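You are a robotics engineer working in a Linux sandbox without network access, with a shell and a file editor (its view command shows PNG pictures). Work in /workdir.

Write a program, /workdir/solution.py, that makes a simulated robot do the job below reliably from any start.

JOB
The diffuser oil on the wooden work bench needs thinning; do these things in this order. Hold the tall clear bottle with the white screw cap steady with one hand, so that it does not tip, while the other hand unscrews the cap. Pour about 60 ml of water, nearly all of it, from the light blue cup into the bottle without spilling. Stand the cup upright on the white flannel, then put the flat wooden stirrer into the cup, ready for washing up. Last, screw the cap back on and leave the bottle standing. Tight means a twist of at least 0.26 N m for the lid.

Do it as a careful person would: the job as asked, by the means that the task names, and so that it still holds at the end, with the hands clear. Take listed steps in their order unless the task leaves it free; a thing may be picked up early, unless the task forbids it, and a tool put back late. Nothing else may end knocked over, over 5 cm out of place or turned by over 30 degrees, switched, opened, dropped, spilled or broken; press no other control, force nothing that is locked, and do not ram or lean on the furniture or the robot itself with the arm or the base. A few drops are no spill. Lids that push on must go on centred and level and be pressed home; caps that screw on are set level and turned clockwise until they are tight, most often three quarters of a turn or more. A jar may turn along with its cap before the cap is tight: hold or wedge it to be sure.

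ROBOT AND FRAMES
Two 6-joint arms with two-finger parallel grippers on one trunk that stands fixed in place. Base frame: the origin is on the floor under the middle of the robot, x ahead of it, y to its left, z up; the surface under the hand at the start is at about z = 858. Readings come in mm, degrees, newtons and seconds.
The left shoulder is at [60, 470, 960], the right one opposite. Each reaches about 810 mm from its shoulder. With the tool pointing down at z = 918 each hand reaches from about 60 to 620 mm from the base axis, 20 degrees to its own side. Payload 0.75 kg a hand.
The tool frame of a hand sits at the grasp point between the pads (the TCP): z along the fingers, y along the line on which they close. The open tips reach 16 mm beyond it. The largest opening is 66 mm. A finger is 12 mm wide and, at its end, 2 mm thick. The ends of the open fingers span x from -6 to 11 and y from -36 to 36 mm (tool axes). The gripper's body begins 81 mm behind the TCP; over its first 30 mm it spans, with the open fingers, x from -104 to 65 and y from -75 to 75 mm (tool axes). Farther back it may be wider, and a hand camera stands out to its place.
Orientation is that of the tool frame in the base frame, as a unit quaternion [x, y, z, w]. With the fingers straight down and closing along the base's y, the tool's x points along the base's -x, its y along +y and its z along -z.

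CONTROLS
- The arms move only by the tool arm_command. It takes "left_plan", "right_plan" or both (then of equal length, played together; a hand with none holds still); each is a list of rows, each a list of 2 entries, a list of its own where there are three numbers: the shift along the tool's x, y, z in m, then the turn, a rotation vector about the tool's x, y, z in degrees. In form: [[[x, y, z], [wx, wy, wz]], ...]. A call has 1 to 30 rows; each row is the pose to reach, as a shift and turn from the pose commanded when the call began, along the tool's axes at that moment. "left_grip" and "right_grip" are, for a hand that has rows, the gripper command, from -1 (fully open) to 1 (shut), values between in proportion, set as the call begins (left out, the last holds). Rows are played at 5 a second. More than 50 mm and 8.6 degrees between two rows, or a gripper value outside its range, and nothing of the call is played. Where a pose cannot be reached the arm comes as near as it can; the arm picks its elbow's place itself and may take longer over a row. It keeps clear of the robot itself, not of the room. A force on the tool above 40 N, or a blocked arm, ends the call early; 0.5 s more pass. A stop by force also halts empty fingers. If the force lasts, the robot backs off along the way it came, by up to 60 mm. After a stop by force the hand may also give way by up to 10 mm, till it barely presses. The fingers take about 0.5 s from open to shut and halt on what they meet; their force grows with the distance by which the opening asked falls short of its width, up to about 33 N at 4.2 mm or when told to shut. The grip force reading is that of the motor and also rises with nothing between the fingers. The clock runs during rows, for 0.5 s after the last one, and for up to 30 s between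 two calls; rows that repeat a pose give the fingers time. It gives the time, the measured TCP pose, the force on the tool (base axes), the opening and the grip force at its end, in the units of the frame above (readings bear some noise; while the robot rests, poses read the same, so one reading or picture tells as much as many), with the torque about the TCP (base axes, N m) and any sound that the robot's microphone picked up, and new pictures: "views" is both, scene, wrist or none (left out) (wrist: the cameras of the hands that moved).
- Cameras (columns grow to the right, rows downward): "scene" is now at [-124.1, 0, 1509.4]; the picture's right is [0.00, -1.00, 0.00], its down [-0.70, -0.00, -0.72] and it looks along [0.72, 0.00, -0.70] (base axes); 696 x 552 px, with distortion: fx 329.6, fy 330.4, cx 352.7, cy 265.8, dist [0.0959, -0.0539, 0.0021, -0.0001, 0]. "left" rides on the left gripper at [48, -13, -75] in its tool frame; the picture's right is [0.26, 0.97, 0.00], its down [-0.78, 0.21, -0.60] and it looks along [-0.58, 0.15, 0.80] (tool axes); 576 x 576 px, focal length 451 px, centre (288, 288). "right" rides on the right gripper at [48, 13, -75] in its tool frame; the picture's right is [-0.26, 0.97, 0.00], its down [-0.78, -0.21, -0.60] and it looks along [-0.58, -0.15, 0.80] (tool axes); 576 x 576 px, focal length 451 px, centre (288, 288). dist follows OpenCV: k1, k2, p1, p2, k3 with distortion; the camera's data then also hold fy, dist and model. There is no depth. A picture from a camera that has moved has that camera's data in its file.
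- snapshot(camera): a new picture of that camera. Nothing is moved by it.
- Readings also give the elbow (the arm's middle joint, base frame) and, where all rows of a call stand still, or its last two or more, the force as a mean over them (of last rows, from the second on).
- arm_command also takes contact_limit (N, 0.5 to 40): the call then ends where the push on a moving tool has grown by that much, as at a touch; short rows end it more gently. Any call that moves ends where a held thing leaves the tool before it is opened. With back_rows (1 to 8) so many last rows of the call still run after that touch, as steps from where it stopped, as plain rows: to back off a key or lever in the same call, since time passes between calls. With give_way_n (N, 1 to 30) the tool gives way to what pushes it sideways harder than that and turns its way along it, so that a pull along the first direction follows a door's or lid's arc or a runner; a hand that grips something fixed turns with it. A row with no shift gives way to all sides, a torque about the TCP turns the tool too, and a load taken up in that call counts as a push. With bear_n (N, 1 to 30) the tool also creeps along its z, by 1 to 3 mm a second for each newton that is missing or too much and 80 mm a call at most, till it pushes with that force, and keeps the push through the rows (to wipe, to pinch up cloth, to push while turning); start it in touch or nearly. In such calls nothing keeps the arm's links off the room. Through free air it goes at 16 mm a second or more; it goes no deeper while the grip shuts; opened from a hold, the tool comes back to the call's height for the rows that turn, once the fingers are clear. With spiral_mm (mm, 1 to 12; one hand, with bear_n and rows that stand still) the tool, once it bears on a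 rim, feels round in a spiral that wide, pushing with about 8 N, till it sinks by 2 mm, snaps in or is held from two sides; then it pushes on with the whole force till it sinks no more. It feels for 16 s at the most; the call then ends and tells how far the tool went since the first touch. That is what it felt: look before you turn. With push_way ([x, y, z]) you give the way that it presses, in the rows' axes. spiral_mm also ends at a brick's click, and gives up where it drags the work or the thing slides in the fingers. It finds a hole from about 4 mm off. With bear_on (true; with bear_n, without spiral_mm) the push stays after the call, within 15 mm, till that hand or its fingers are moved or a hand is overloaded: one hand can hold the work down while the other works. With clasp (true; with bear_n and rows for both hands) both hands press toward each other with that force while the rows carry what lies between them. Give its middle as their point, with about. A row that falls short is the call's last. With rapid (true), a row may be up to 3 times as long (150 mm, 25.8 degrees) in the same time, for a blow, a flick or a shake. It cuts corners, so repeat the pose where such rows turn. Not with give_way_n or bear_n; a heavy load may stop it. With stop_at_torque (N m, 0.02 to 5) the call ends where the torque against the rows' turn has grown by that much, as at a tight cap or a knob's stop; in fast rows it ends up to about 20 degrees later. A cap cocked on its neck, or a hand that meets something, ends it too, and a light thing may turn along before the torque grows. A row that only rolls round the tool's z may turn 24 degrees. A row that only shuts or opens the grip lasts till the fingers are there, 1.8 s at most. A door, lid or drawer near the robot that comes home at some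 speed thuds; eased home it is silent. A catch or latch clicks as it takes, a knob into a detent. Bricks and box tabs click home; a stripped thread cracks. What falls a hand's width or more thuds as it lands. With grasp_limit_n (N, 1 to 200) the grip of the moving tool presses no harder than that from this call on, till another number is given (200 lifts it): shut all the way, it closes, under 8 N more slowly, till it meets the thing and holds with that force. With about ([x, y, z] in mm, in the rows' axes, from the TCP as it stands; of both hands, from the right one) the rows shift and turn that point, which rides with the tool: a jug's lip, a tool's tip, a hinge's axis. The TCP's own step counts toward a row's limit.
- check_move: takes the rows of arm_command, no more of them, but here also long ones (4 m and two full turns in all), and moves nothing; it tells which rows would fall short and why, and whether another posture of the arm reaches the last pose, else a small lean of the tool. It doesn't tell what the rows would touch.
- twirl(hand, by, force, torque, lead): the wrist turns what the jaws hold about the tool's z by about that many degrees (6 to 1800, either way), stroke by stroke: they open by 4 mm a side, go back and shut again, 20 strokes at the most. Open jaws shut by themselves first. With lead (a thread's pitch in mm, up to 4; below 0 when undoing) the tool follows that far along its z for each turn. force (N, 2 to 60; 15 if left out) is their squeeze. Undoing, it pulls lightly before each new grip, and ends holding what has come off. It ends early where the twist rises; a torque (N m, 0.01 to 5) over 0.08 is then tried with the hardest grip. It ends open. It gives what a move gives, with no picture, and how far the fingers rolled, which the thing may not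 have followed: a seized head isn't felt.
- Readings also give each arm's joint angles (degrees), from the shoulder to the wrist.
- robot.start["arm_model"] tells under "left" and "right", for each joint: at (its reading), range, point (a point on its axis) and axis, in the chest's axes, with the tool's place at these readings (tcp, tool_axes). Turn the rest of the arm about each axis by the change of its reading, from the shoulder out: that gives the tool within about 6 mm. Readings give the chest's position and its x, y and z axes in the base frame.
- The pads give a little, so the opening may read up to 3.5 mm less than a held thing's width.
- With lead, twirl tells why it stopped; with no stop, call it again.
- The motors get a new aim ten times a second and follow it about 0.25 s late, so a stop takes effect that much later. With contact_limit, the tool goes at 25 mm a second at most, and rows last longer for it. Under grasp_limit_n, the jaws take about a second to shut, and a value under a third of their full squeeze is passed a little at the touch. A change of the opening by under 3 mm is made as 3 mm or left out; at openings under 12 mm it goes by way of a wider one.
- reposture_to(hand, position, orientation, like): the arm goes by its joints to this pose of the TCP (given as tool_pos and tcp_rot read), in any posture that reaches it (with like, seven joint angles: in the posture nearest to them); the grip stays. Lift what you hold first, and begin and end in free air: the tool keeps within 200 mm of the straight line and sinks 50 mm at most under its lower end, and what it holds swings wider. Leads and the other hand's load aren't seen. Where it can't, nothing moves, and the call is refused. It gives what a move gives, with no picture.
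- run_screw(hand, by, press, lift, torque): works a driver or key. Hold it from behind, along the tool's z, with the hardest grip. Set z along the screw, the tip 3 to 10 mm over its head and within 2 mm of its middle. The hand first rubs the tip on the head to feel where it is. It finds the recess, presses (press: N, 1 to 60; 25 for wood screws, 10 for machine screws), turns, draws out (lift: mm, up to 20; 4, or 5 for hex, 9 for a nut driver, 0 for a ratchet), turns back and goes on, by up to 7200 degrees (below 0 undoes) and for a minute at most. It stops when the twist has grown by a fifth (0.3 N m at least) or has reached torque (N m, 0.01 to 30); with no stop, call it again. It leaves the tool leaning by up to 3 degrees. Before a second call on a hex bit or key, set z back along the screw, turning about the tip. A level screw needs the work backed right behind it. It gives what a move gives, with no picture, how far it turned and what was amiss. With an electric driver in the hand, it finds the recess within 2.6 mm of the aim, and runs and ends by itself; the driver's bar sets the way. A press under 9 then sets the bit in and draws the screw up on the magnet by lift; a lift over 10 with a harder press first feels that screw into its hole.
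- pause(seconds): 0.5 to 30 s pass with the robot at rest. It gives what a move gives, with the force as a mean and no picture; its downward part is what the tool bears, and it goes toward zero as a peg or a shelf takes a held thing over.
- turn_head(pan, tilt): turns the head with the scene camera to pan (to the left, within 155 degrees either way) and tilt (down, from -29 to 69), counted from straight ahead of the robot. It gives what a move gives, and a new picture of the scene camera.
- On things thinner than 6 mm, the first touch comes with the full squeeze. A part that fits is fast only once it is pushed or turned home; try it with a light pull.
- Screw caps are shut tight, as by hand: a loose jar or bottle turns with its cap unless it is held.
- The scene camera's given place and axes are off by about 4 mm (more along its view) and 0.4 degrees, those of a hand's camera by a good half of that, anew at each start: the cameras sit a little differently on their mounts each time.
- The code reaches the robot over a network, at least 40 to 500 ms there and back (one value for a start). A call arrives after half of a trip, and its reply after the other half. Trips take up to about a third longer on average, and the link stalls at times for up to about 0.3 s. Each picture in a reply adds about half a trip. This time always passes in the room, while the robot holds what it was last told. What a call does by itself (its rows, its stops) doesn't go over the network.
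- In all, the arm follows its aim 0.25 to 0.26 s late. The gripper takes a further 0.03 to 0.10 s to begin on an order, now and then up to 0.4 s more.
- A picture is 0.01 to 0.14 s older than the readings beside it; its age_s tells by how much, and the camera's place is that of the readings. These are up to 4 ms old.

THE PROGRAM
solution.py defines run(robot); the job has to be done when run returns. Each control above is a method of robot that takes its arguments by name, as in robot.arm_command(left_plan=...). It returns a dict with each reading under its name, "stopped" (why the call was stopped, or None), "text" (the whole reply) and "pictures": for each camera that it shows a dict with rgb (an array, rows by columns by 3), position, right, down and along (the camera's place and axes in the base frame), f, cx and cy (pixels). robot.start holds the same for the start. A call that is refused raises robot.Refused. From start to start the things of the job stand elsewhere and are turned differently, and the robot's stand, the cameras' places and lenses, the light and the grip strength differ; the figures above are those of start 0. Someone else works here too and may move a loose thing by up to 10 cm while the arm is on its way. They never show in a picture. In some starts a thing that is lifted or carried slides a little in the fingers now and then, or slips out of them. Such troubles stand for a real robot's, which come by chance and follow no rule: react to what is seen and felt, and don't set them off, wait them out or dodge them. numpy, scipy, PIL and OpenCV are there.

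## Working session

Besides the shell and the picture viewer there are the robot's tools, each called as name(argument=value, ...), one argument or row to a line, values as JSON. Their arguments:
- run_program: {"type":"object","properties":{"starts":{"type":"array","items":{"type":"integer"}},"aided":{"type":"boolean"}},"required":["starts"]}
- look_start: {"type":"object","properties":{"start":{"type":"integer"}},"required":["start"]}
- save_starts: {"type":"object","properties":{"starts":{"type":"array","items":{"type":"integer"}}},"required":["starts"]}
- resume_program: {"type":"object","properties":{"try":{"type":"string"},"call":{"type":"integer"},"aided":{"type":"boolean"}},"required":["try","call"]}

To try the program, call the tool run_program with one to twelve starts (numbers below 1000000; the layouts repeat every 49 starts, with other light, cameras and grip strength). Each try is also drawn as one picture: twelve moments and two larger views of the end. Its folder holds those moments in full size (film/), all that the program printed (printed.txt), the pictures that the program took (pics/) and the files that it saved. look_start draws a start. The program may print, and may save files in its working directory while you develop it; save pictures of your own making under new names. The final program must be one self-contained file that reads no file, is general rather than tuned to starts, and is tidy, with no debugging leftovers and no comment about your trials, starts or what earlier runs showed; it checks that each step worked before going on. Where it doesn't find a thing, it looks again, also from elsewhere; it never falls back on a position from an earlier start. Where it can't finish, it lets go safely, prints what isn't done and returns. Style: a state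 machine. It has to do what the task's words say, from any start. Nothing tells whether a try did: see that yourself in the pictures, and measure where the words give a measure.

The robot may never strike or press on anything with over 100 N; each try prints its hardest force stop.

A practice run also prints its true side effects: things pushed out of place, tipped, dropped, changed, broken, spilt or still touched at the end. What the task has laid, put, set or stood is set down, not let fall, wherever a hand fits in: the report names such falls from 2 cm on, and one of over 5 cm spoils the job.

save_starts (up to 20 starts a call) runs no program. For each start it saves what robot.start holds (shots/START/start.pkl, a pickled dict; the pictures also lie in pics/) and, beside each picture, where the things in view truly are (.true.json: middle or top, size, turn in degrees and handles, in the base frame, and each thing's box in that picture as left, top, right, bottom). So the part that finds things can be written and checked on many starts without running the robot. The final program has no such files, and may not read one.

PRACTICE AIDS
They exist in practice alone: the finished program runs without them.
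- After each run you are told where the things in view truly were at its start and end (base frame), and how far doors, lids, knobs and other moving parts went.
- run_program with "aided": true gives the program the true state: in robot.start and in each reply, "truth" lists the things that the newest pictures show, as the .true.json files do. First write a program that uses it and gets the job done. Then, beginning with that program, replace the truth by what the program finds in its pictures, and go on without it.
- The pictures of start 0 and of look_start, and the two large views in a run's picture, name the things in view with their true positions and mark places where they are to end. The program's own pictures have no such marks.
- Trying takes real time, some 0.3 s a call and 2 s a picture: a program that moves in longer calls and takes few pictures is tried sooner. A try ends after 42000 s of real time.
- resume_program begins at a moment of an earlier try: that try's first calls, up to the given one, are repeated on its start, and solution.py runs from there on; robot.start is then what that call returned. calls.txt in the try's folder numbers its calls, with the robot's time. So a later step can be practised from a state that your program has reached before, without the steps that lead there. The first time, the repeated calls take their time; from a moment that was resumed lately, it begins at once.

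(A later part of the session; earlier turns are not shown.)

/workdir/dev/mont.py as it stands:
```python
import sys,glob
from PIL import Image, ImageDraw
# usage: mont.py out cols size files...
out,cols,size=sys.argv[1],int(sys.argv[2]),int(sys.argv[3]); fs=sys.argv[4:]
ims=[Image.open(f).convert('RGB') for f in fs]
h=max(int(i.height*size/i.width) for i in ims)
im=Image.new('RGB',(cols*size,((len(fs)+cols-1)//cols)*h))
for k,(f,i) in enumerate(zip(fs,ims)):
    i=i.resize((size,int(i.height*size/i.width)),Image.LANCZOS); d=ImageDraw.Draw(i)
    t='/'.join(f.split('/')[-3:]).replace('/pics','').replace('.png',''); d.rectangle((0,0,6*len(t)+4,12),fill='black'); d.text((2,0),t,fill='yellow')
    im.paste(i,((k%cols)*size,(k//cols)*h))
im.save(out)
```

resume_program(
  try="009_start5",
  call=50,
  aided=true,
)

```text
start 5: the program ran to its end; ended at 192 s after 48 calls; force stops 0; side effects: none; picture: runs/010_start5/film.png
truly, at the start (base frame, mm): diffuser oil bottle middle [371.0, 190.0, 963.0], turned 6.0 degrees; soaking beaker middle [455.0, 384.0, 899.0], turned -44.0 degrees; face flannel middle [366.0, -175.0, 859.0], its own corners [[288.0, -92.0, 859.0], [283.0, -249.0, 859.0], [440.0, -257.0, 859.0], [445.0, -99.0, 859.0]], 100% lying open; wooden stirrer middle [304.0, 262.0, 859.0], turned -90.0 degrees; lid middle [371.0, 190.0, 1058.0], turned 6.0 degrees; stud press lever middle [602.0, -303.0, 1084.0], turned to -0.0 degrees (shut 0.0, open 32.0); make-up brush middle [554.0, 459.0, 863.0], turned -78.0 degrees; spare brush head middle [549.0, 584.0, 864.0], turned -100.0 degrees; leather tab middle [538.0, -343.0, 861.0], turned -102.0 degrees; rechargeable battery middle [569.0, 311.0, 867.0], turned -90.0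 degrees; hot towel cabinet door middle [697.0, -549.0, 987.0], turned to 0.0 degrees (shut 0.0, open 88.0); sponge middle [627.0, -403.0, 873.0]; stud press ram middle [668.0, -304.0, 973.0], slid to 0.0 (shut 0.0, open 37.0); leather tab middle [538.0, -243.0, 861.0], turned -82.0 degrees
truly, at the end (base frame, mm): diffuser oil bottle middle [370.0, 193.0, 963.0], turned 8.0 degrees; soaking beaker middle [455.0, 384.0, 899.0], turned -44.0 degrees; face flannel middle [366.0, -175.0, 859.0], its own corners [[288.0, -92.0, 859.0], [283.0, -249.0, 859.0], [440.0, -257.0, 859.0], [445.0, -99.0, 859.0]], 100% lying open; wooden stirrer middle [304.0, 262.0, 859.0], turned -90.0 degrees; lid middle [331.0, 427.0, 871.0], turned 128.0 degrees; make-up brush middle [554.0, 459.0, 863.0], turned -78.0 degrees; rechargeable battery middle [569.0, 311.0, 867.0], turned -90.0 degrees; spare brush head middle [549.0, 584.0, 864.0], turned -100.0 degrees; rechargeable battery middle [569.0, 283.0, 867.0], turned -90.0 degrees; battery tray middle [569.0, 267.0, 862.0], turned -90.0 degrees; rechargeable battery middle [569.0, 251.0, 867.0], turned -90.0 degrees; rechargeable battery middle [569.0, 221.0, 867.0], turned -90.0 degrees; laundry stamp middle [649.0, 356.0, 895.0], turned -90.0 degrees; electric toothbrush middle [598.0, 27.0, 964.0], turned -90.0 degrees; laundry tag middle [559.0, 137.0, 857.0], turned -85.0 degrees; wide-tooth comb middle [629.0, 556.0, 859.0], turned -84.0 degrees
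truly, parts that move: stud press lever turns from 0 (shut) to 32 (open) degrees: -0 at the start, -0 to -0 on the way, -0 at the end; hot towel cabinet door turns from 0 (shut) to 88 (open) degrees: 0 at the start, 0 to 0 on the way, 0 at the end; stud press ram slides from 0 (shut) to 37 (open) mm: 0 at the start, 0 to 0 on the way, 0 at the end; label printer print button slides from 0 (shut) to 3 (open) mm: -0 at the start, -0 to -0 on the way, -0 at the end; electric toothbrush power button slides from 0 (shut) to 3 (open) mm: -0 at the start, -0 to -0 on the way, -0 at the end; battery tester test button slides from 0 (shut) to 3 (open) mm: -0 at the start, -0 to -0 on the way, -0 at the end; battery charger switch slides from 0 (shut) to 14 (open) mm: 0 at the start, 0 to 0 on the way, 0 at the end; left bench unit top drawer slides from 0 (shut) to 504 (open) mm: 0 at the start, 0 to 0 on the way, 0 at the end
grip Mz 0.01/-0.32 Fz 4 w 36.3 [ -0.8   0.4 208.1] lag 0.3 [371.0, 190.0, 1058.0] y6.0 t0 6.0 963.0
-90 Mz -0.07/-0.04 Fz -6 w 36.3 [ -0.3   0.6 208.2] lag 0.5 [370.0, 190.0, 1059.0] y66.0 t0 8.0 963.0
-30 Mz -0.06/-0.13 Fz -5 w 36.3 [  0.1   0.2 208.9] lag 0.4 [371.0, 190.0, 1059.0] y126.0 t0 8.0 963.0
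30 Mz -0.03/0.00 Fz -3 w 36.3 [  0.1   0.2 209.4] lag 0.2 [370.0, 190.0, 1060.0] y-174.0 t0 8.0 963.0
90 Mz -0.06/0.02 Fz -4 w 36.3 [  0.3   0.1 210.4] lag 0.2 [371.0, 190.0, 1061.0] y-114.0 t0 8.0 963.0
150 Mz -0.04/-0.05 Fz -4 w 36.3 [  0.2   0.5 210.4] lag 0.2 [371.0, 190.0, 1061.0] y-54.0 t0 8.0 963.0
grip Mz -0.02/-0.29 Fz 1 w 36.3 [ -1.4   0.  209.3] lag -0.1 [371.0, 190.0, 1061.0] y-54.0 t0 8.0 963.0
-90 Mz 0.00/-0.29 Fz -7 w 36.3 [ -1.7  -0.2 208.9] lag 0.4 [370.0, 191.0, 1061.0] y5.0 t0 8.0 963.0
-30 Mz 0.00/-0.27 Fz -11 w 36.3 [ -1.2  -0.6 209.9] lag 0.1 [369.0, 191.0, 1062.0] y66.0 t0 8.0 963.0
30 Mz 0.03/-0.07 Fz -10 w 36.3 [  0.3  -0.  212.1] lag 0.2 [370.0, 190.0, 1064.0] y126.0 t1 8.0 963.0
90 Mz -0.05/0.07 Fz -4 w 36.3 [  0.6   0.6 211.9] lag 0.0 [371.0, 190.0, 1064.0] y-174.0 t1 8.0 963.0
150 Mz -0.03/0.07 Fz -1 w 36.3 [  0.2   0.1 211.9] lag 0.3 [371.0, 189.0, 1064.0] y-114.0 t1 8.0 963.0
up Mz -0.04/-0.19 Fz -12 w 36.3 [ -0.6   0.3 221.8] lag 0.0 [371.0, 189.0, 1074.0] y-114.0 t1 8.0 963.0
up Mz 0.01/-0.21 Fz -13 w 36.3 [ -1.    0.7 257.5] lag -0.3 [370.0, 189.0, 1109.0] y-114.0 t0 8.0 963.0
[ck b 29 ] down Mz 0.04/-0.09 Fz -9 w 36.3 [-40.8 228.9  23.5] lag -0.0 [329.0, 420.0, 876.0] y128.0 t1 8.0 963.0
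put Mz 0.03/-0.11 Fz -10 w 60.5 [-39.9 230.   83. ] lag -0.4 [331.0, 427.0, 871.0] y128.0 t0 8.0 963.0
off Mz 0.07/-0.05 Fz -11 w 60.5 [-40.  230.1  83.5] lag -0.4 [331.0, 427.0, 871.0] y128.0 t0 8.0 963.0
[ck c 48 ]
```

```bash
cd /workdir && ls runs/010_start5/pics/*.png | tr '\n' ' '; python3 dev/mont.py m.png 3 520 $(ls runs/010_start5/pics/*.png | grep -v scene | sed -n '1p;2p;3p;6p;7p') runs/010_start5/film/04*
```

```text
runs/010_start5/pics/068_left.png runs/010_start5/pics/099_right.png runs/010_start5/pics/101_right.png runs/010_start5/pics/102_left.png runs/010_start5/pics/105_right.png runs/010_start5/pics/111_right.png runs/010_start5/pics/112_scene.png runs/010_start5/pics/121_left.png runs/010_start5/pics/124_right.png 
```

View /workdir/m.png

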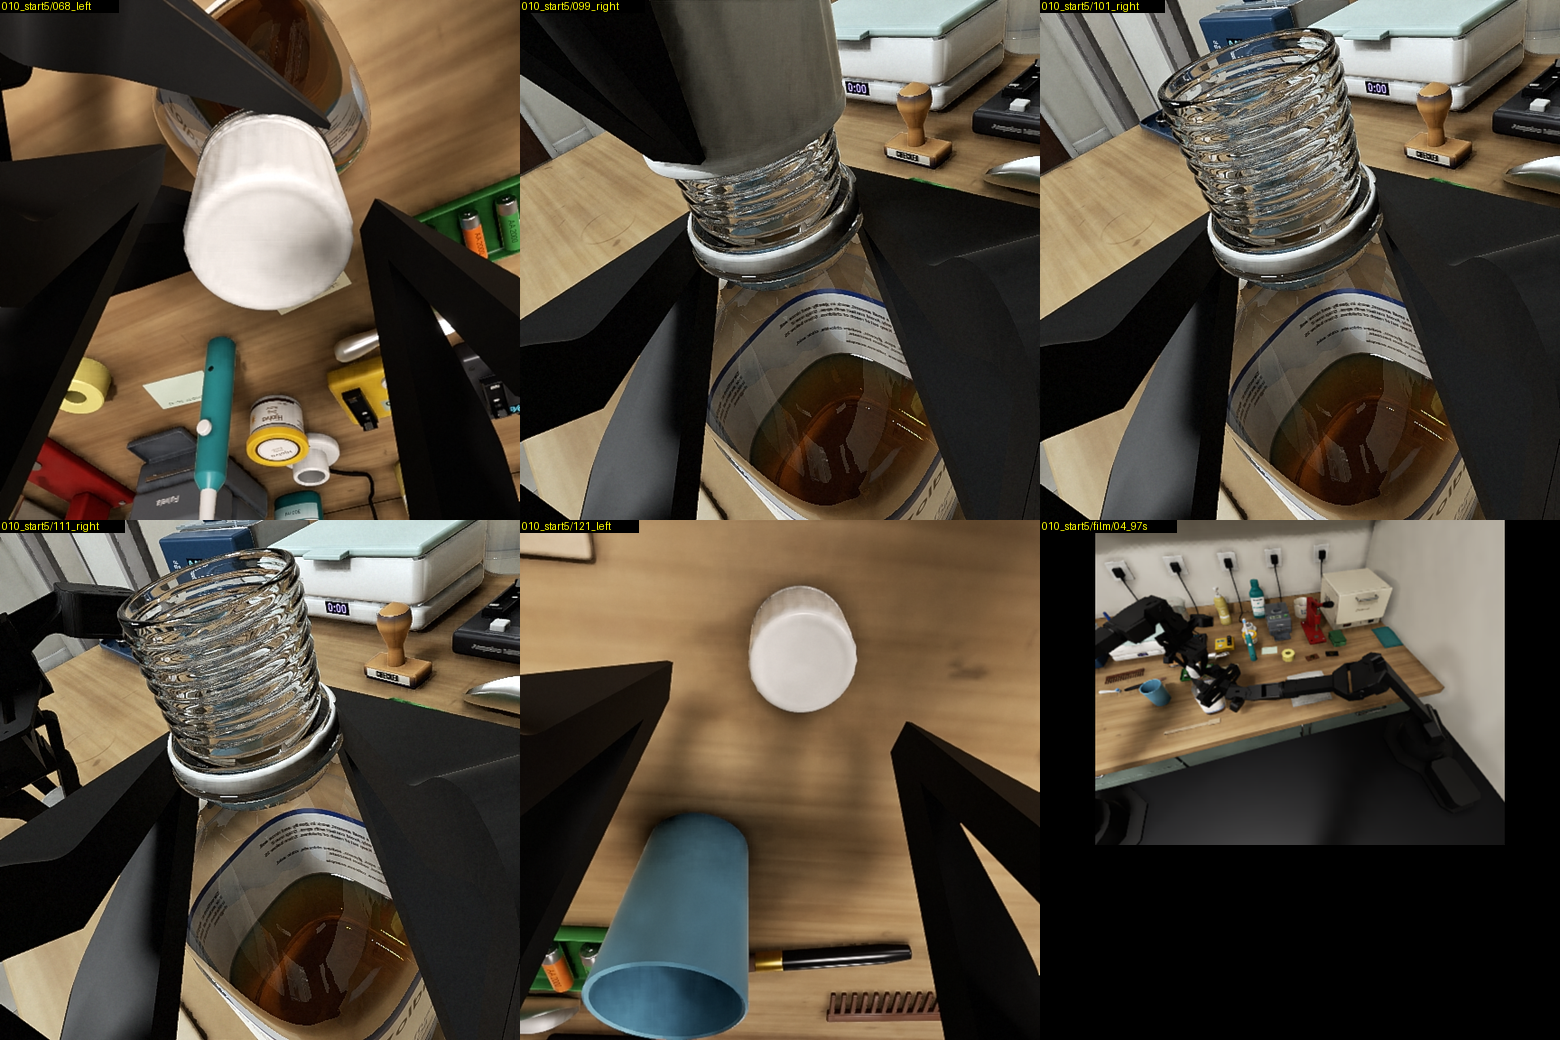

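```bash
cd /workdir; ls; ls dev; wc -l dev/[a-z]_*.py dev/devlog.py dev/lib.py; cat dev/a_kin.py
```

```text
c.png
dev
m.png
m0.png
m1.png
m2.png
m3.png
pics
runs
shots
solution.py
start0
tab.py
a_kin.py
b_cam.py
c_see.py
d_move.py
design.py
devlog.py
exp1.py
exp2.py
exp3.py
exp4.py
exp5.py
exp6.py
fit1.py
fit2.py
kin.py
lib.py
mont.py
sfm.py
test1.py
test_cal.py
  174 dev/a_kin.py
  157 dev/b_cam.py
  112 dev/c_see.py
  145 dev/d_move.py
   36 dev/devlog.py
   40 dev/lib.py
  664 total
import itertools

import cv2
import numpy as np
from scipy import ndimage
from scipy.optimize import least_squares
from scipy.spatial.transform import Rotation as Rot

# ---------------------------------------------------------------- kinematics

HANDS = ("left", "right")
OTHER = {"left": "right", "right": "left"}
UP = np.array([0.0, 0.0, 1.0])
UPPER_ARM, FOREARM, HAND_LENGTH = 305.9, 300.0, 199.7
ELBOW_SET = np.radians(11.25)
JOINT_LOW = np.radians([-120, -98, 27, -168, -100, -170])
JOINT_HIGH = np.radians([120, 66, 160, 168, 122, 170])
READY = np.radians([0, -22, 82, 0, 112, 0])


class Trouble(Exception):
    """A step has not worked."""


def unit(v):
    return v / np.linalg.norm(v, axis=-1, keepdims=True)


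def rot_x(a):
    c, s = np.cos(a), np.sin(a)
    return np.array([[1, 0, 0], [0, c, -s], [0, s, c]])


def rot_y(a):
    c, s = np.cos(a), np.sin(a)
    return np.array([[c, 0, s], [0, 1, 0], [-s, 0, c]])


def rot_z(a):
    c, s = np.cos(a), np.sin(a)
    return np.array([[c, -s, 0], [s, c, 0], [0, 0, 1]])


def frame(position=(0, 0, 0), rotation=np.eye(3)):
    pose = np.eye(4)
    pose[:3, :3], pose[:3, 3] = rotation, position
    return pose


def apply(pose, points):
    return np.asarray(points, float) @ pose[:3, :3].T + pose[:3, 3]


def raised(pose, height):
    return frame(UP * height) @ pose


def backed(pose, distance):
    return pose @ frame((0, 0, -distance))


def tool_axes(heading, pitch, roll=0.0):
    """Fingers along a heading, pitched below the level and rolled (all in degrees)."""
    return rot_z(np.radians(heading)) @ rot_y(np.radians(90 + pitch)) @ rot_z(np.radians(roll))


def gap_between(a, b):
    """Distance (mm) and angle (degrees) between two poses."""
    cosine = (np.trace(a[:3, :3].T @ b[:3, :3]) - 1) / 2
    return np.linalg.norm(a[:3, 3] - b[:3, 3]), np.degrees(np.arccos(np.clip(cosine, -1, 1)))


class Arm:
    """One arm. `error` holds its joint zeros, its base shift and its camera's shift and turn."""

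    ERROR_SPREAD = np.r_[[1.2] * 3, [4.0] * 3, [8.0] * 3, [2.0] * 3, [0.25] * 3]

    def __init__(self, name, start):
        self.name = name
        self.side = 1.0 if name == "left" else -1.0
        self.shoulder = np.add(start["chest position"], start["arm_model"][name]["point"][1])
        self.error = np.zeros(15)
        self.note(start)
        self.aim = self.read.copy()
        self.goal = self.read.copy()
        self.way = np.zeros(6)
        self.trim = np.zeros(6)
        self.load = 0.0
        self.mount = np.linalg.inv(self.chain(self.read)[0]) @ camera_pose(start["pictures"][name])

    def note(self, reply):
        self.read = np.radians(np.delete(reply[self.name + "_joint angles"], 2))
        self.opening = reply[self.name + "_grip_width"]

    @property
    def zero(self):
        return np.radians(self.error[:6])

    @property
    def joints(self):
        return self.read + self.zero

    @property
    def pose(self):
        return self.forward(self.joints)

    def chain(self, q):
        """Tool pose, joint axes and points on these axes, for the nominal arm."""
        turn = -self.side
        waist = rot_z(turn * q[0])
        elbow = self.shoulder + (waist @ rot_y(q[1] + ELBOW_SET))[:, 2] * UPPER_ARM
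        forearm = waist @ rot_y(q[1] + q[2]) @ rot_z(turn * q[3])
        wrist = elbow + forearm[:, 2] * FOREARM
        tool = forearm @ rot_y(q[4]) @ rot_z(turn * q[5])
        axes = [turn * UP, waist[:, 1], waist[:, 1], turn * forearm[:, 2], forearm[:, 1], turn * tool[:, 2]]
        points = [self.shoulder, self.shoulder, elbow, wrist, wrist, wrist]
        return frame(wrist + tool[:, 2] * HAND_LENGTH, tool), np.array(axes), np.array(points)

    def forward(self, q):
        return frame(self.error[6:9]) @ self.chain(q)[0]

    def eye(self):
        """The camera's pose in the tool frame."""
        turn = Rot.from_rotvec(self.error[12:], degrees=True).as_matrix()
        return frame(self.mount[:3, 3] + self.error[9:12], turn @ self.mount[:3, :3])

    def postures(self, pose):
        """All joint vectors within the limits that reach a pose."""
        turn = -self.side
        wrist = pose[:3, 3] - pose[:3, 2] * HAND_LENGTH - self.shoulder - self.error[6:9]
        cosine = (wrist @ wrist - UPPER_ARM ** 2 - FOREARM ** 2) / (2 * UPPER_ARM * FOREARM)
        if abs(cosine) >= 1:
            return []
        bend = np.arccos(cosine)
        heading = np.arctan2(wrist[1], wrist[0])
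        lean = (np.arctan2(np.hypot(wrist[0], wrist[1]), wrist[2])
                - np.arctan2(FOREARM * np.sin(bend), UPPER_ARM + FOREARM * cosine))
        m = (rot_z(heading) @ rot_y(lean + bend)).T @ pose[:3, :3]
        found = [np.array([turn * heading, lean - ELBOW_SET, bend + ELBOW_SET,
                           turn * np.arctan2(f * m[1, 2], f * m[0, 2]),
                           f * np.arccos(min(1.0, max(-1.0, m[2, 2]))),
                           turn * np.arctan2(f * m[2, 1], -f * m[2, 0])]) for f in (1, -1)]
        return [q for q in found if (q > JOINT_LOW).all() and (q < JOINT_HIGH).all()]

    def follow(self, poses, q):
        """The joint path from q through the poses along straight lines, or None."""
        path, here = [q], self.forward(q)
        for pose in poses:
            distance, angle = gap_between(here, pose)
            steps = int(max(distance / 15, angle / 6)) + 1
            spin = cv2.Rodrigues(here[:3, :3].T @ pose[:3, :3])[0]
            for u in np.arange(1, steps + 1) / steps:
                between = frame(here[:3, 3] * (1 - u) + pose[:3, 3] * u, here[:3, :3] @ cv2.Rodrigues(spin * u)[0])
                near = [s for s in self.postures(between) if np.abs(s - path[-1]).max() < 0.45]
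                if not near or abs(near[0][4]) < 0.14:
                    return None
                path.append(near[0])
            here = pose
        return path

    def trail(self, q, way):
        """How far weight and friction keep the joints off their command, after moving in the given ways."""
        pose, axes, points = self.chain(q)
        masses = np.array([0.8, 0.7, 0.9, self.load])
        places = np.array([(points[1] + points[2]) / 2, (points[2] + points[3]) / 2,
                           apply(pose, (-10, 0, -120)), pose[:3, 3]])
        levers = places[None] - points[:, None]
        borne = np.arange(6)[:, None] <= np.array([1, 2, 5, 5])
        torque = (borne * (levers[..., 0] * axes[:, 1:2] - levers[..., 1] * axes[:, :1])) @ masses * 9.81e-3
        sag = np.array([0, 0.2, 0, 0, 0, 0]) + np.array([0, 0.18, 0.12, 0.5, 0.2, 0]) * torque
        friction = np.array([0.15, 0.42, 0.12, 0.12, 0.27, 0.2]) + np.array([0, 0.11, 0.045, 0, 0, 0]) * np.abs(torque)
        return np.radians(sag - friction * way)
```

```bash
cd /workdir; cat dev/b_cam.py dev/c_see.py
```

```text
# ---------------------------------------------------------------- cameras and their calibration

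def camera_pose(picture):
    u, _, vt = np.linalg.svd(np.column_stack([picture["right"], picture["down"], picture["along"]]))
    return frame(picture["position"], u @ vt)


class Head:
    """The scene camera. `error` holds its shift and turn on the mount."""

    ERROR_SPREAD = np.r_[3.0, 3.0, 5.0, [0.3] * 3]

    def __init__(self):
        self.error = np.zeros(6)


class View:
    """A picture together with the place of its camera."""

    def __init__(self, picture, carrier):
        self.rgb = np.ascontiguousarray(picture["rgb"], np.uint8)
        self.focal = np.array([picture["f"], picture.get("fy", picture["f"])], float)
        self.centre = np.array([picture["cx"], picture["cy"]], float) - 0.5
        self.dist = np.array(picture.get("dist", np.zeros(5)), float)
        self.carrier = carrier
        self.on_hand = isinstance(carrier, Arm)
        self.read = carrier.read.copy() if self.on_hand else camera_pose(picture)
        self.opening = carrier.opening if self.on_hand else None
        self.place()

    def place(self):
        error = self.carrier.error
        if self.on_hand:
            self.tool = self.carrier.forward(self.read + self.carrier.zero)
            self.pose = self.tool @ self.carrier.eye()
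        else:
            self.pose = self.read @ frame(error[:3], Rot.from_rotvec(error[3:], degrees=True).as_matrix())
        self.origin = self.pose[:3, 3]

    def project(self, points):
        """Pixels of points; those outside the lens's field land far off the picture."""
        local = (points - self.origin) @ self.pose[:3, :3]
        depth = np.maximum(local[..., 2], 1e-3)
        x, y = np.clip(local[..., 0] / depth, -9, 9), np.clip(local[..., 1] / depth, -9, 9)
        k1, k2, p1, p2, k3 = self.dist
        r2 = np.minimum(x * x + y * y, 2.0)
        radial = 1 + r2 * (k1 + r2 * (k2 + r2 * k3))
        bent = np.stack([x * radial + 2 * p1 * x * y + p2 * (r2 + 2 * x * x),
                         y * radial + 2 * p2 * x * y + p1 * (r2 + 2 * y * y)], -1)
        return bent * self.focal + self.centre

    def local_rays(self, pixels):
        scaled = ((np.asarray(pixels, float) - self.centre) / self.focal).reshape(-1, 1, 2)
        flat = cv2.undistortPoints(scaled, np.eye(3), self.dist).reshape(-1, 2)
        return unit(np.c_[flat, np.ones(len(flat))])

    def on_level(self, pixels, z):
        rays = self.local_rays(pixels) @ self.pose[:3, :3].T
        return self.origin + rays * ((z - self.origin[2]) / np.minimum(rays[:, 2:], -1e-3))


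def find_features(view):
    """Rays (camera axes) and descriptors of a picture's SIFT points, leaving out the black robot."""
    dark = (cv2.GaussianBlur(view.rgb.max(2), (0, 0), 1.5) < 48).astype(np.uint8)
    robot = cv2.dilate(cv2.morphologyEx(dark, cv2.MORPH_OPEN, np.ones((21, 21))), np.ones((15, 15)))
    sift = cv2.SIFT_create(nfeatures=2500, contrastThreshold=0.012, enable_precise_upscale=True)
    points, marks = sift.detectAndCompute(cv2.cvtColor(view.rgb, cv2.COLOR_RGB2GRAY), 1 - robot)
    if len(points) < 10:
        return None
    return view.local_rays([p.pt for p in points]), np.sqrt(marks / marks.sum(1, keepdims=True))


def match_views(views):
    """Matched features of all pairs of views: the two views' numbers and the two rays."""
    features = [find_features(view) for view in views]
    numbers, rays = [np.zeros((0, 2), int)], [np.zeros((0, 2, 3))]
    for i, j in itertools.combinations([k for k, f in enumerate(features) if f], 2):
        if np.linalg.norm(views[i].origin - views[j].origin) < 30:
            continue
        likeness = features[i][1] @ features[j][1].T
        own, mate = np.arange(len(likeness)), likeness.argmax(1)
        best, mutual = likeness[own, mate], likeness.argmax(0)[mate] == own
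        likeness[own, mate] = 0
        clear = mutual & (1 - best < 0.66 * (1 - likeness.max(1)))
        if clear.sum() < 14:
            continue
        a, b = features[i][0][own[clear]], features[j][0][mate[clear]]
        _, agree = cv2.findEssentialMat(a[:, :2] / a[:, 2:], b[:, :2] / b[:, 2:], np.eye(3),
                                        cv2.USAC_FAST, 0.995, 0.005, 400)
        if agree is not None and agree.sum() >= 13:
            agree = agree.ravel() > 0
            numbers.append(np.tile([i, j], (agree.sum(), 1)))
            rays.append(np.stack([a[agree], b[agree]], 1))
    return np.concatenate(numbers), np.concatenate(rays)


def calibrate(views, carriers):
    """Fits the errors of arms and head so that matched rays meet. Returns the points where they do."""
    numbers, rays = match_views(views)
    if len(numbers) < 600:
        raise Trouble("too few features to calibrate the arms")
    spread = np.concatenate([c.ERROR_SPREAD for c in carriers])
    firsts = np.cumsum([0] + [len(c.error) for c in carriers])
    shared, count = len(spread), len(views)
    jitter = np.concatenate([[0.4] * 3 + [0.06] * 3] * count)
    prior = 1 / np.r_[spread, jitter] ** 2
    state = np.zeros(len(prior))

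    def place_all(values):
        for carrier, first in zip(carriers, firsts):
            carrier.error = values[first:first + len(carrier.error)].copy()
        for view in views:
            view.place()
        return np.array([v.origin for v in views]), np.array([v.pose[:3, :3] for v in views])

    for scale in np.repeat([60, 20, 8, 3, 1.2, 0.7], 2) / 450:
        origins, axes = place_all(state)
        gain = np.zeros((count, 6, shared))
        for k in range(shared):
            moved, turned = place_all(state + 0.01 * (np.arange(len(state)) == k))
            spin = Rot.from_matrix(turned @ axes.transpose(0, 2, 1)).as_rotvec(degrees=True)
            gain[:, :, k] = np.c_[moved - origins, spin] / 0.01
        gain = np.c_[gain.reshape(-1, shared), np.eye(6 * count)]
        own = state[shared:].reshape(-1, 6)
        origins, axes = origins + own[:, :3], Rot.from_rotvec(own[:, 3:], degrees=True).as_matrix() @ axes

        ends, ways = origins[numbers], np.einsum("nkij,nkj->nki", axes[numbers], rays)
        miss = ray_miss(ends, ways)
        slope = np.zeros((len(miss), 2, 6))
        for end, k in itertools.product(range(2), range(3)):
            nudge = np.zeros((2, 3))
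            nudge[end, k] = 1e-3
            slope[:, end, k] = (ray_miss(ends + nudge, ways) - miss) / 1e-3
            slope[:, end, k + 3] = (ray_miss(ends, ways + np.cross(np.radians(nudge), ways)) - miss) / 1e-3
        slope[:, 1, :3] = -slope[:, 0, :3]
        weight = 1 / (1 + (miss / scale) ** 2) * (450 / 1.0) ** 2
        columns, slope = (numbers[:, :, None] * 6 + np.arange(6)).reshape(-1, 12), slope.reshape(-1, 12)
        normal, pull = np.zeros((6 * count, 6 * count)), np.zeros(6 * count)
        np.add.at(normal, (columns[:, :, None], columns[:, None]), np.einsum("n,ni,nj->nij", weight, slope, slope))
        np.add.at(pull, columns, (weight * miss)[:, None] * slope)
        state -= np.linalg.solve(gain.T @ normal @ gain + np.diag(prior), gain.T @ pull + prior * state)
    place_all(state)
    good = np.abs(miss) < 1 / 450
    if good.mean() < 0.5:
        raise Trouble("the arms' calibration does not fit the pictures")
    good &= np.sum(ways[:, 0] * ways[:, 1], 1) < np.cos(np.radians(12))
    across = np.eye(3) - ways[good, :, :, None] * ways[good, :, None, :]
    return np.linalg.solve(across.sum(1), (across @ ends[good, :, :, None]).sum(1))[..., 0]


def ray_miss(ends, ways):
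    """The angle by which each pair of rays fails to meet."""
    base = ends[:, 1] - ends[:, 0] + 1e-6
    a, b = np.cross(base, ways[:, 0]), np.cross(base, ways[:, 1])
    return np.sum(a * ways[:, 1], 1) / np.sqrt(np.sum(a * a + b * b, 1))


# ---------------------------------------------------------------- seeing the things

def ring(radius, z, count=40):
    a = np.linspace(0, 2 * np.pi, count, endpoint=False)
    return np.c_[radius * np.cos(a), radius * np.sin(a), np.full(count, float(z))]


def ramp(x, low, high):
    return np.clip((x - low) / (high - low), 0, 1)


def sample(image, pixels):
    """Values of an image at pixels; NaN outside it."""
    flat = pixels.reshape(-1, pixels.shape[-2], 2).astype(np.float32)
    values = cv2.remap(image, flat, None, cv2.INTER_LINEAR, borderValue=[np.nan] * 4)
    return values.reshape(pixels.shape[:-1] + image.shape[2:])


WOOD = np.array([176.0, 138.0, 95.0])


def balance(views, bench):
    """Gives each camera the colour gains under which the bench has its usual colour."""
    patch = np.stack(np.meshgrid(np.arange(370.0, 560, 5), np.arange(-450.0, 550, 5), bench), -1)[:, :, 0]
    for carrier in {view.carrier for view in views}:
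        colours = np.concatenate([sample(v.rgb.astype(np.float32), v.project(patch)).reshape(-1, 3)
                                  for v in views if v.carrier is carrier])
        colours = colours[colours.max(1) > 50]
        tint = np.median(colours / np.maximum(colours[:, 1:2], 1), 0)
        carrier.gains = (WOOD / (tint * np.median(colours[:, 1]))).astype(np.float32)


FINGER = np.array([[-6.5, -0.5, 16.5], [6.5, -0.5, 16.5], [-6.5, 2.5, 16.5], [6.5, 2.5, 16.5],
                   [-19, -0.5, -60], [24, -0.5, -52], [-19, 31, -60], [24, 27, -52]])


def finger_mask(view):
    """Where a hand camera sees its own fingers."""
    mask = np.zeros(view.rgb.shape[:2], np.uint8)
    if view.on_hand:
        for side in (1, -1):
            corners = view.project(apply(view.tool, (FINGER + [0, view.opening / 2, 0]) * [1, side, 1]))
            cv2.fillConvexPoly(mask, cv2.convexHull(corners.astype(np.int32)), 1)
        dark = cv2.GaussianBlur(view.rgb.max(2), (0, 0), 1) < 45
        mask = cv2.dilate(mask | (dark & cv2.dilate(mask, np.ones((61, 61)))), np.ones((7, 7)))
    return mask > 0


def tints(view):
    """Balanced brightness, and the logarithms of red and of blue over green; NaN on the fingers."""
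    rgb = cv2.GaussianBlur(view.rgb.astype(np.float32), (0, 0), 0.6) * view.carrier.gains + 6
    rgb[finger_mask(view)] = np.nan
    return rgb[..., 1], np.log(rgb[..., 0] / rgb[..., 1]), np.log(rgb[..., 2] / rgb[..., 1])


def light_blue(view):
    _, red, blue = tints(view)
    return ramp(blue - red, -0.2, 0.25) * ramp(blue, -0.2, -0.02)


def white(view):
    level, red, blue = tints(view)
    return ramp(level * np.exp(np.minimum(np.minimum(red, blue), 0) - 1.5 * np.hypot(red, blue)), 20, 190)


def outline(view, points, spacing):
    """Samples on the outline of a convex body: weights on its points, and outward normals in the picture."""
    pixels = view.project(points)
    hull = cv2.convexHull(pixels.astype(np.float32), returnPoints=False).ravel()
    after = np.roll(hull, -1)
    edges = pixels[after] - pixels[hull]
    lengths = np.linalg.norm(edges, axis=1) + 1e-9
    ends = np.cumsum(lengths)
    marks = np.linspace(0, ends[-1], int(np.clip(ends[-1] / spacing, 30, 300)), endpoint=False)
    edge = np.searchsorted(ends, marks)
    weights = np.zeros((len(marks), len(points)))
    weights[np.arange(len(marks)), hull[edge]] = (ends[edge] - marks) / lengths[edge]
    weights[np.arange(len(marks)), after[edge]] += 1 - weights.sum(1)
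    return weights, edges[edge, ::-1] * [1, -1] / lengths[edge, None]


def fit_outline(views, shade, body, guess, spread, reaches=(9, 6, 4, 2.5, 1.5, 1.5)):
    """Moves a convex body, body(values, view), until its outline lies on the edge of its shade in all views.

    The reaches are in mm. Returns the values, and for each view the share of the visible outline that fits.
    """
    images = [shade(view).astype(np.float32) for view in views]
    guess, spread = np.array(guess, float), np.array(spread, float)
    values = guess.copy()
    for reach in reaches:
        slopes, misses, shares = [np.diag(1 / spread)], [(guess - values) / spread], []
        for view, image in zip(views, images):
            points = body(values, view)
            weights, normals = outline(view, points, 4)
            pixels = view.project(weights @ points)
            span = max(1.5, reach * view.focal[0] / np.linalg.norm(points.mean(0) - view.origin))
            steps = np.arange(-int(2 * span) - 4, int(2 * span) + 5) / 2
            profiles = sample(image, pixels[:, None] + steps[:, None] * normals[:, None])
            drops = ndimage.correlate1d(profiles, np.array([1, 2, 3, 2, 0, -2, -3, -2, -1]) / 8, axis=1)[:, 4:-4]
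            steps, seen = steps[4:-4], np.isfinite(drops[:, drops.shape[1] // 2])
            drops = np.nan_to_num(drops)
            best = (drops * (1 - 0.4 * (steps / span) ** 2)).argmax(1)
            miss, strength = steps[best], ramp(drops[np.arange(len(best)), best], 0.04, 0.2) * seen
            shares.append(np.sum(strength * (np.abs(miss) < max(1.1, 0.7 * span))) / max(seen.sum(), 15))
            trust = np.sqrt(strength / (1 + (2.5 * miss / span) ** 2)) / 2
            nudged = [view.project(weights @ body(values + 0.01 * e, view)) for e in np.eye(len(values))]
            slopes.append((np.sum((np.array(nudged) - pixels) * normals, 2) * trust).T / 0.01)
            misses.append(miss * trust)
        values = values + np.linalg.lstsq(np.concatenate(slopes), np.concatenate(misses), rcond=None)[0]
    return values, np.array(shares)
```

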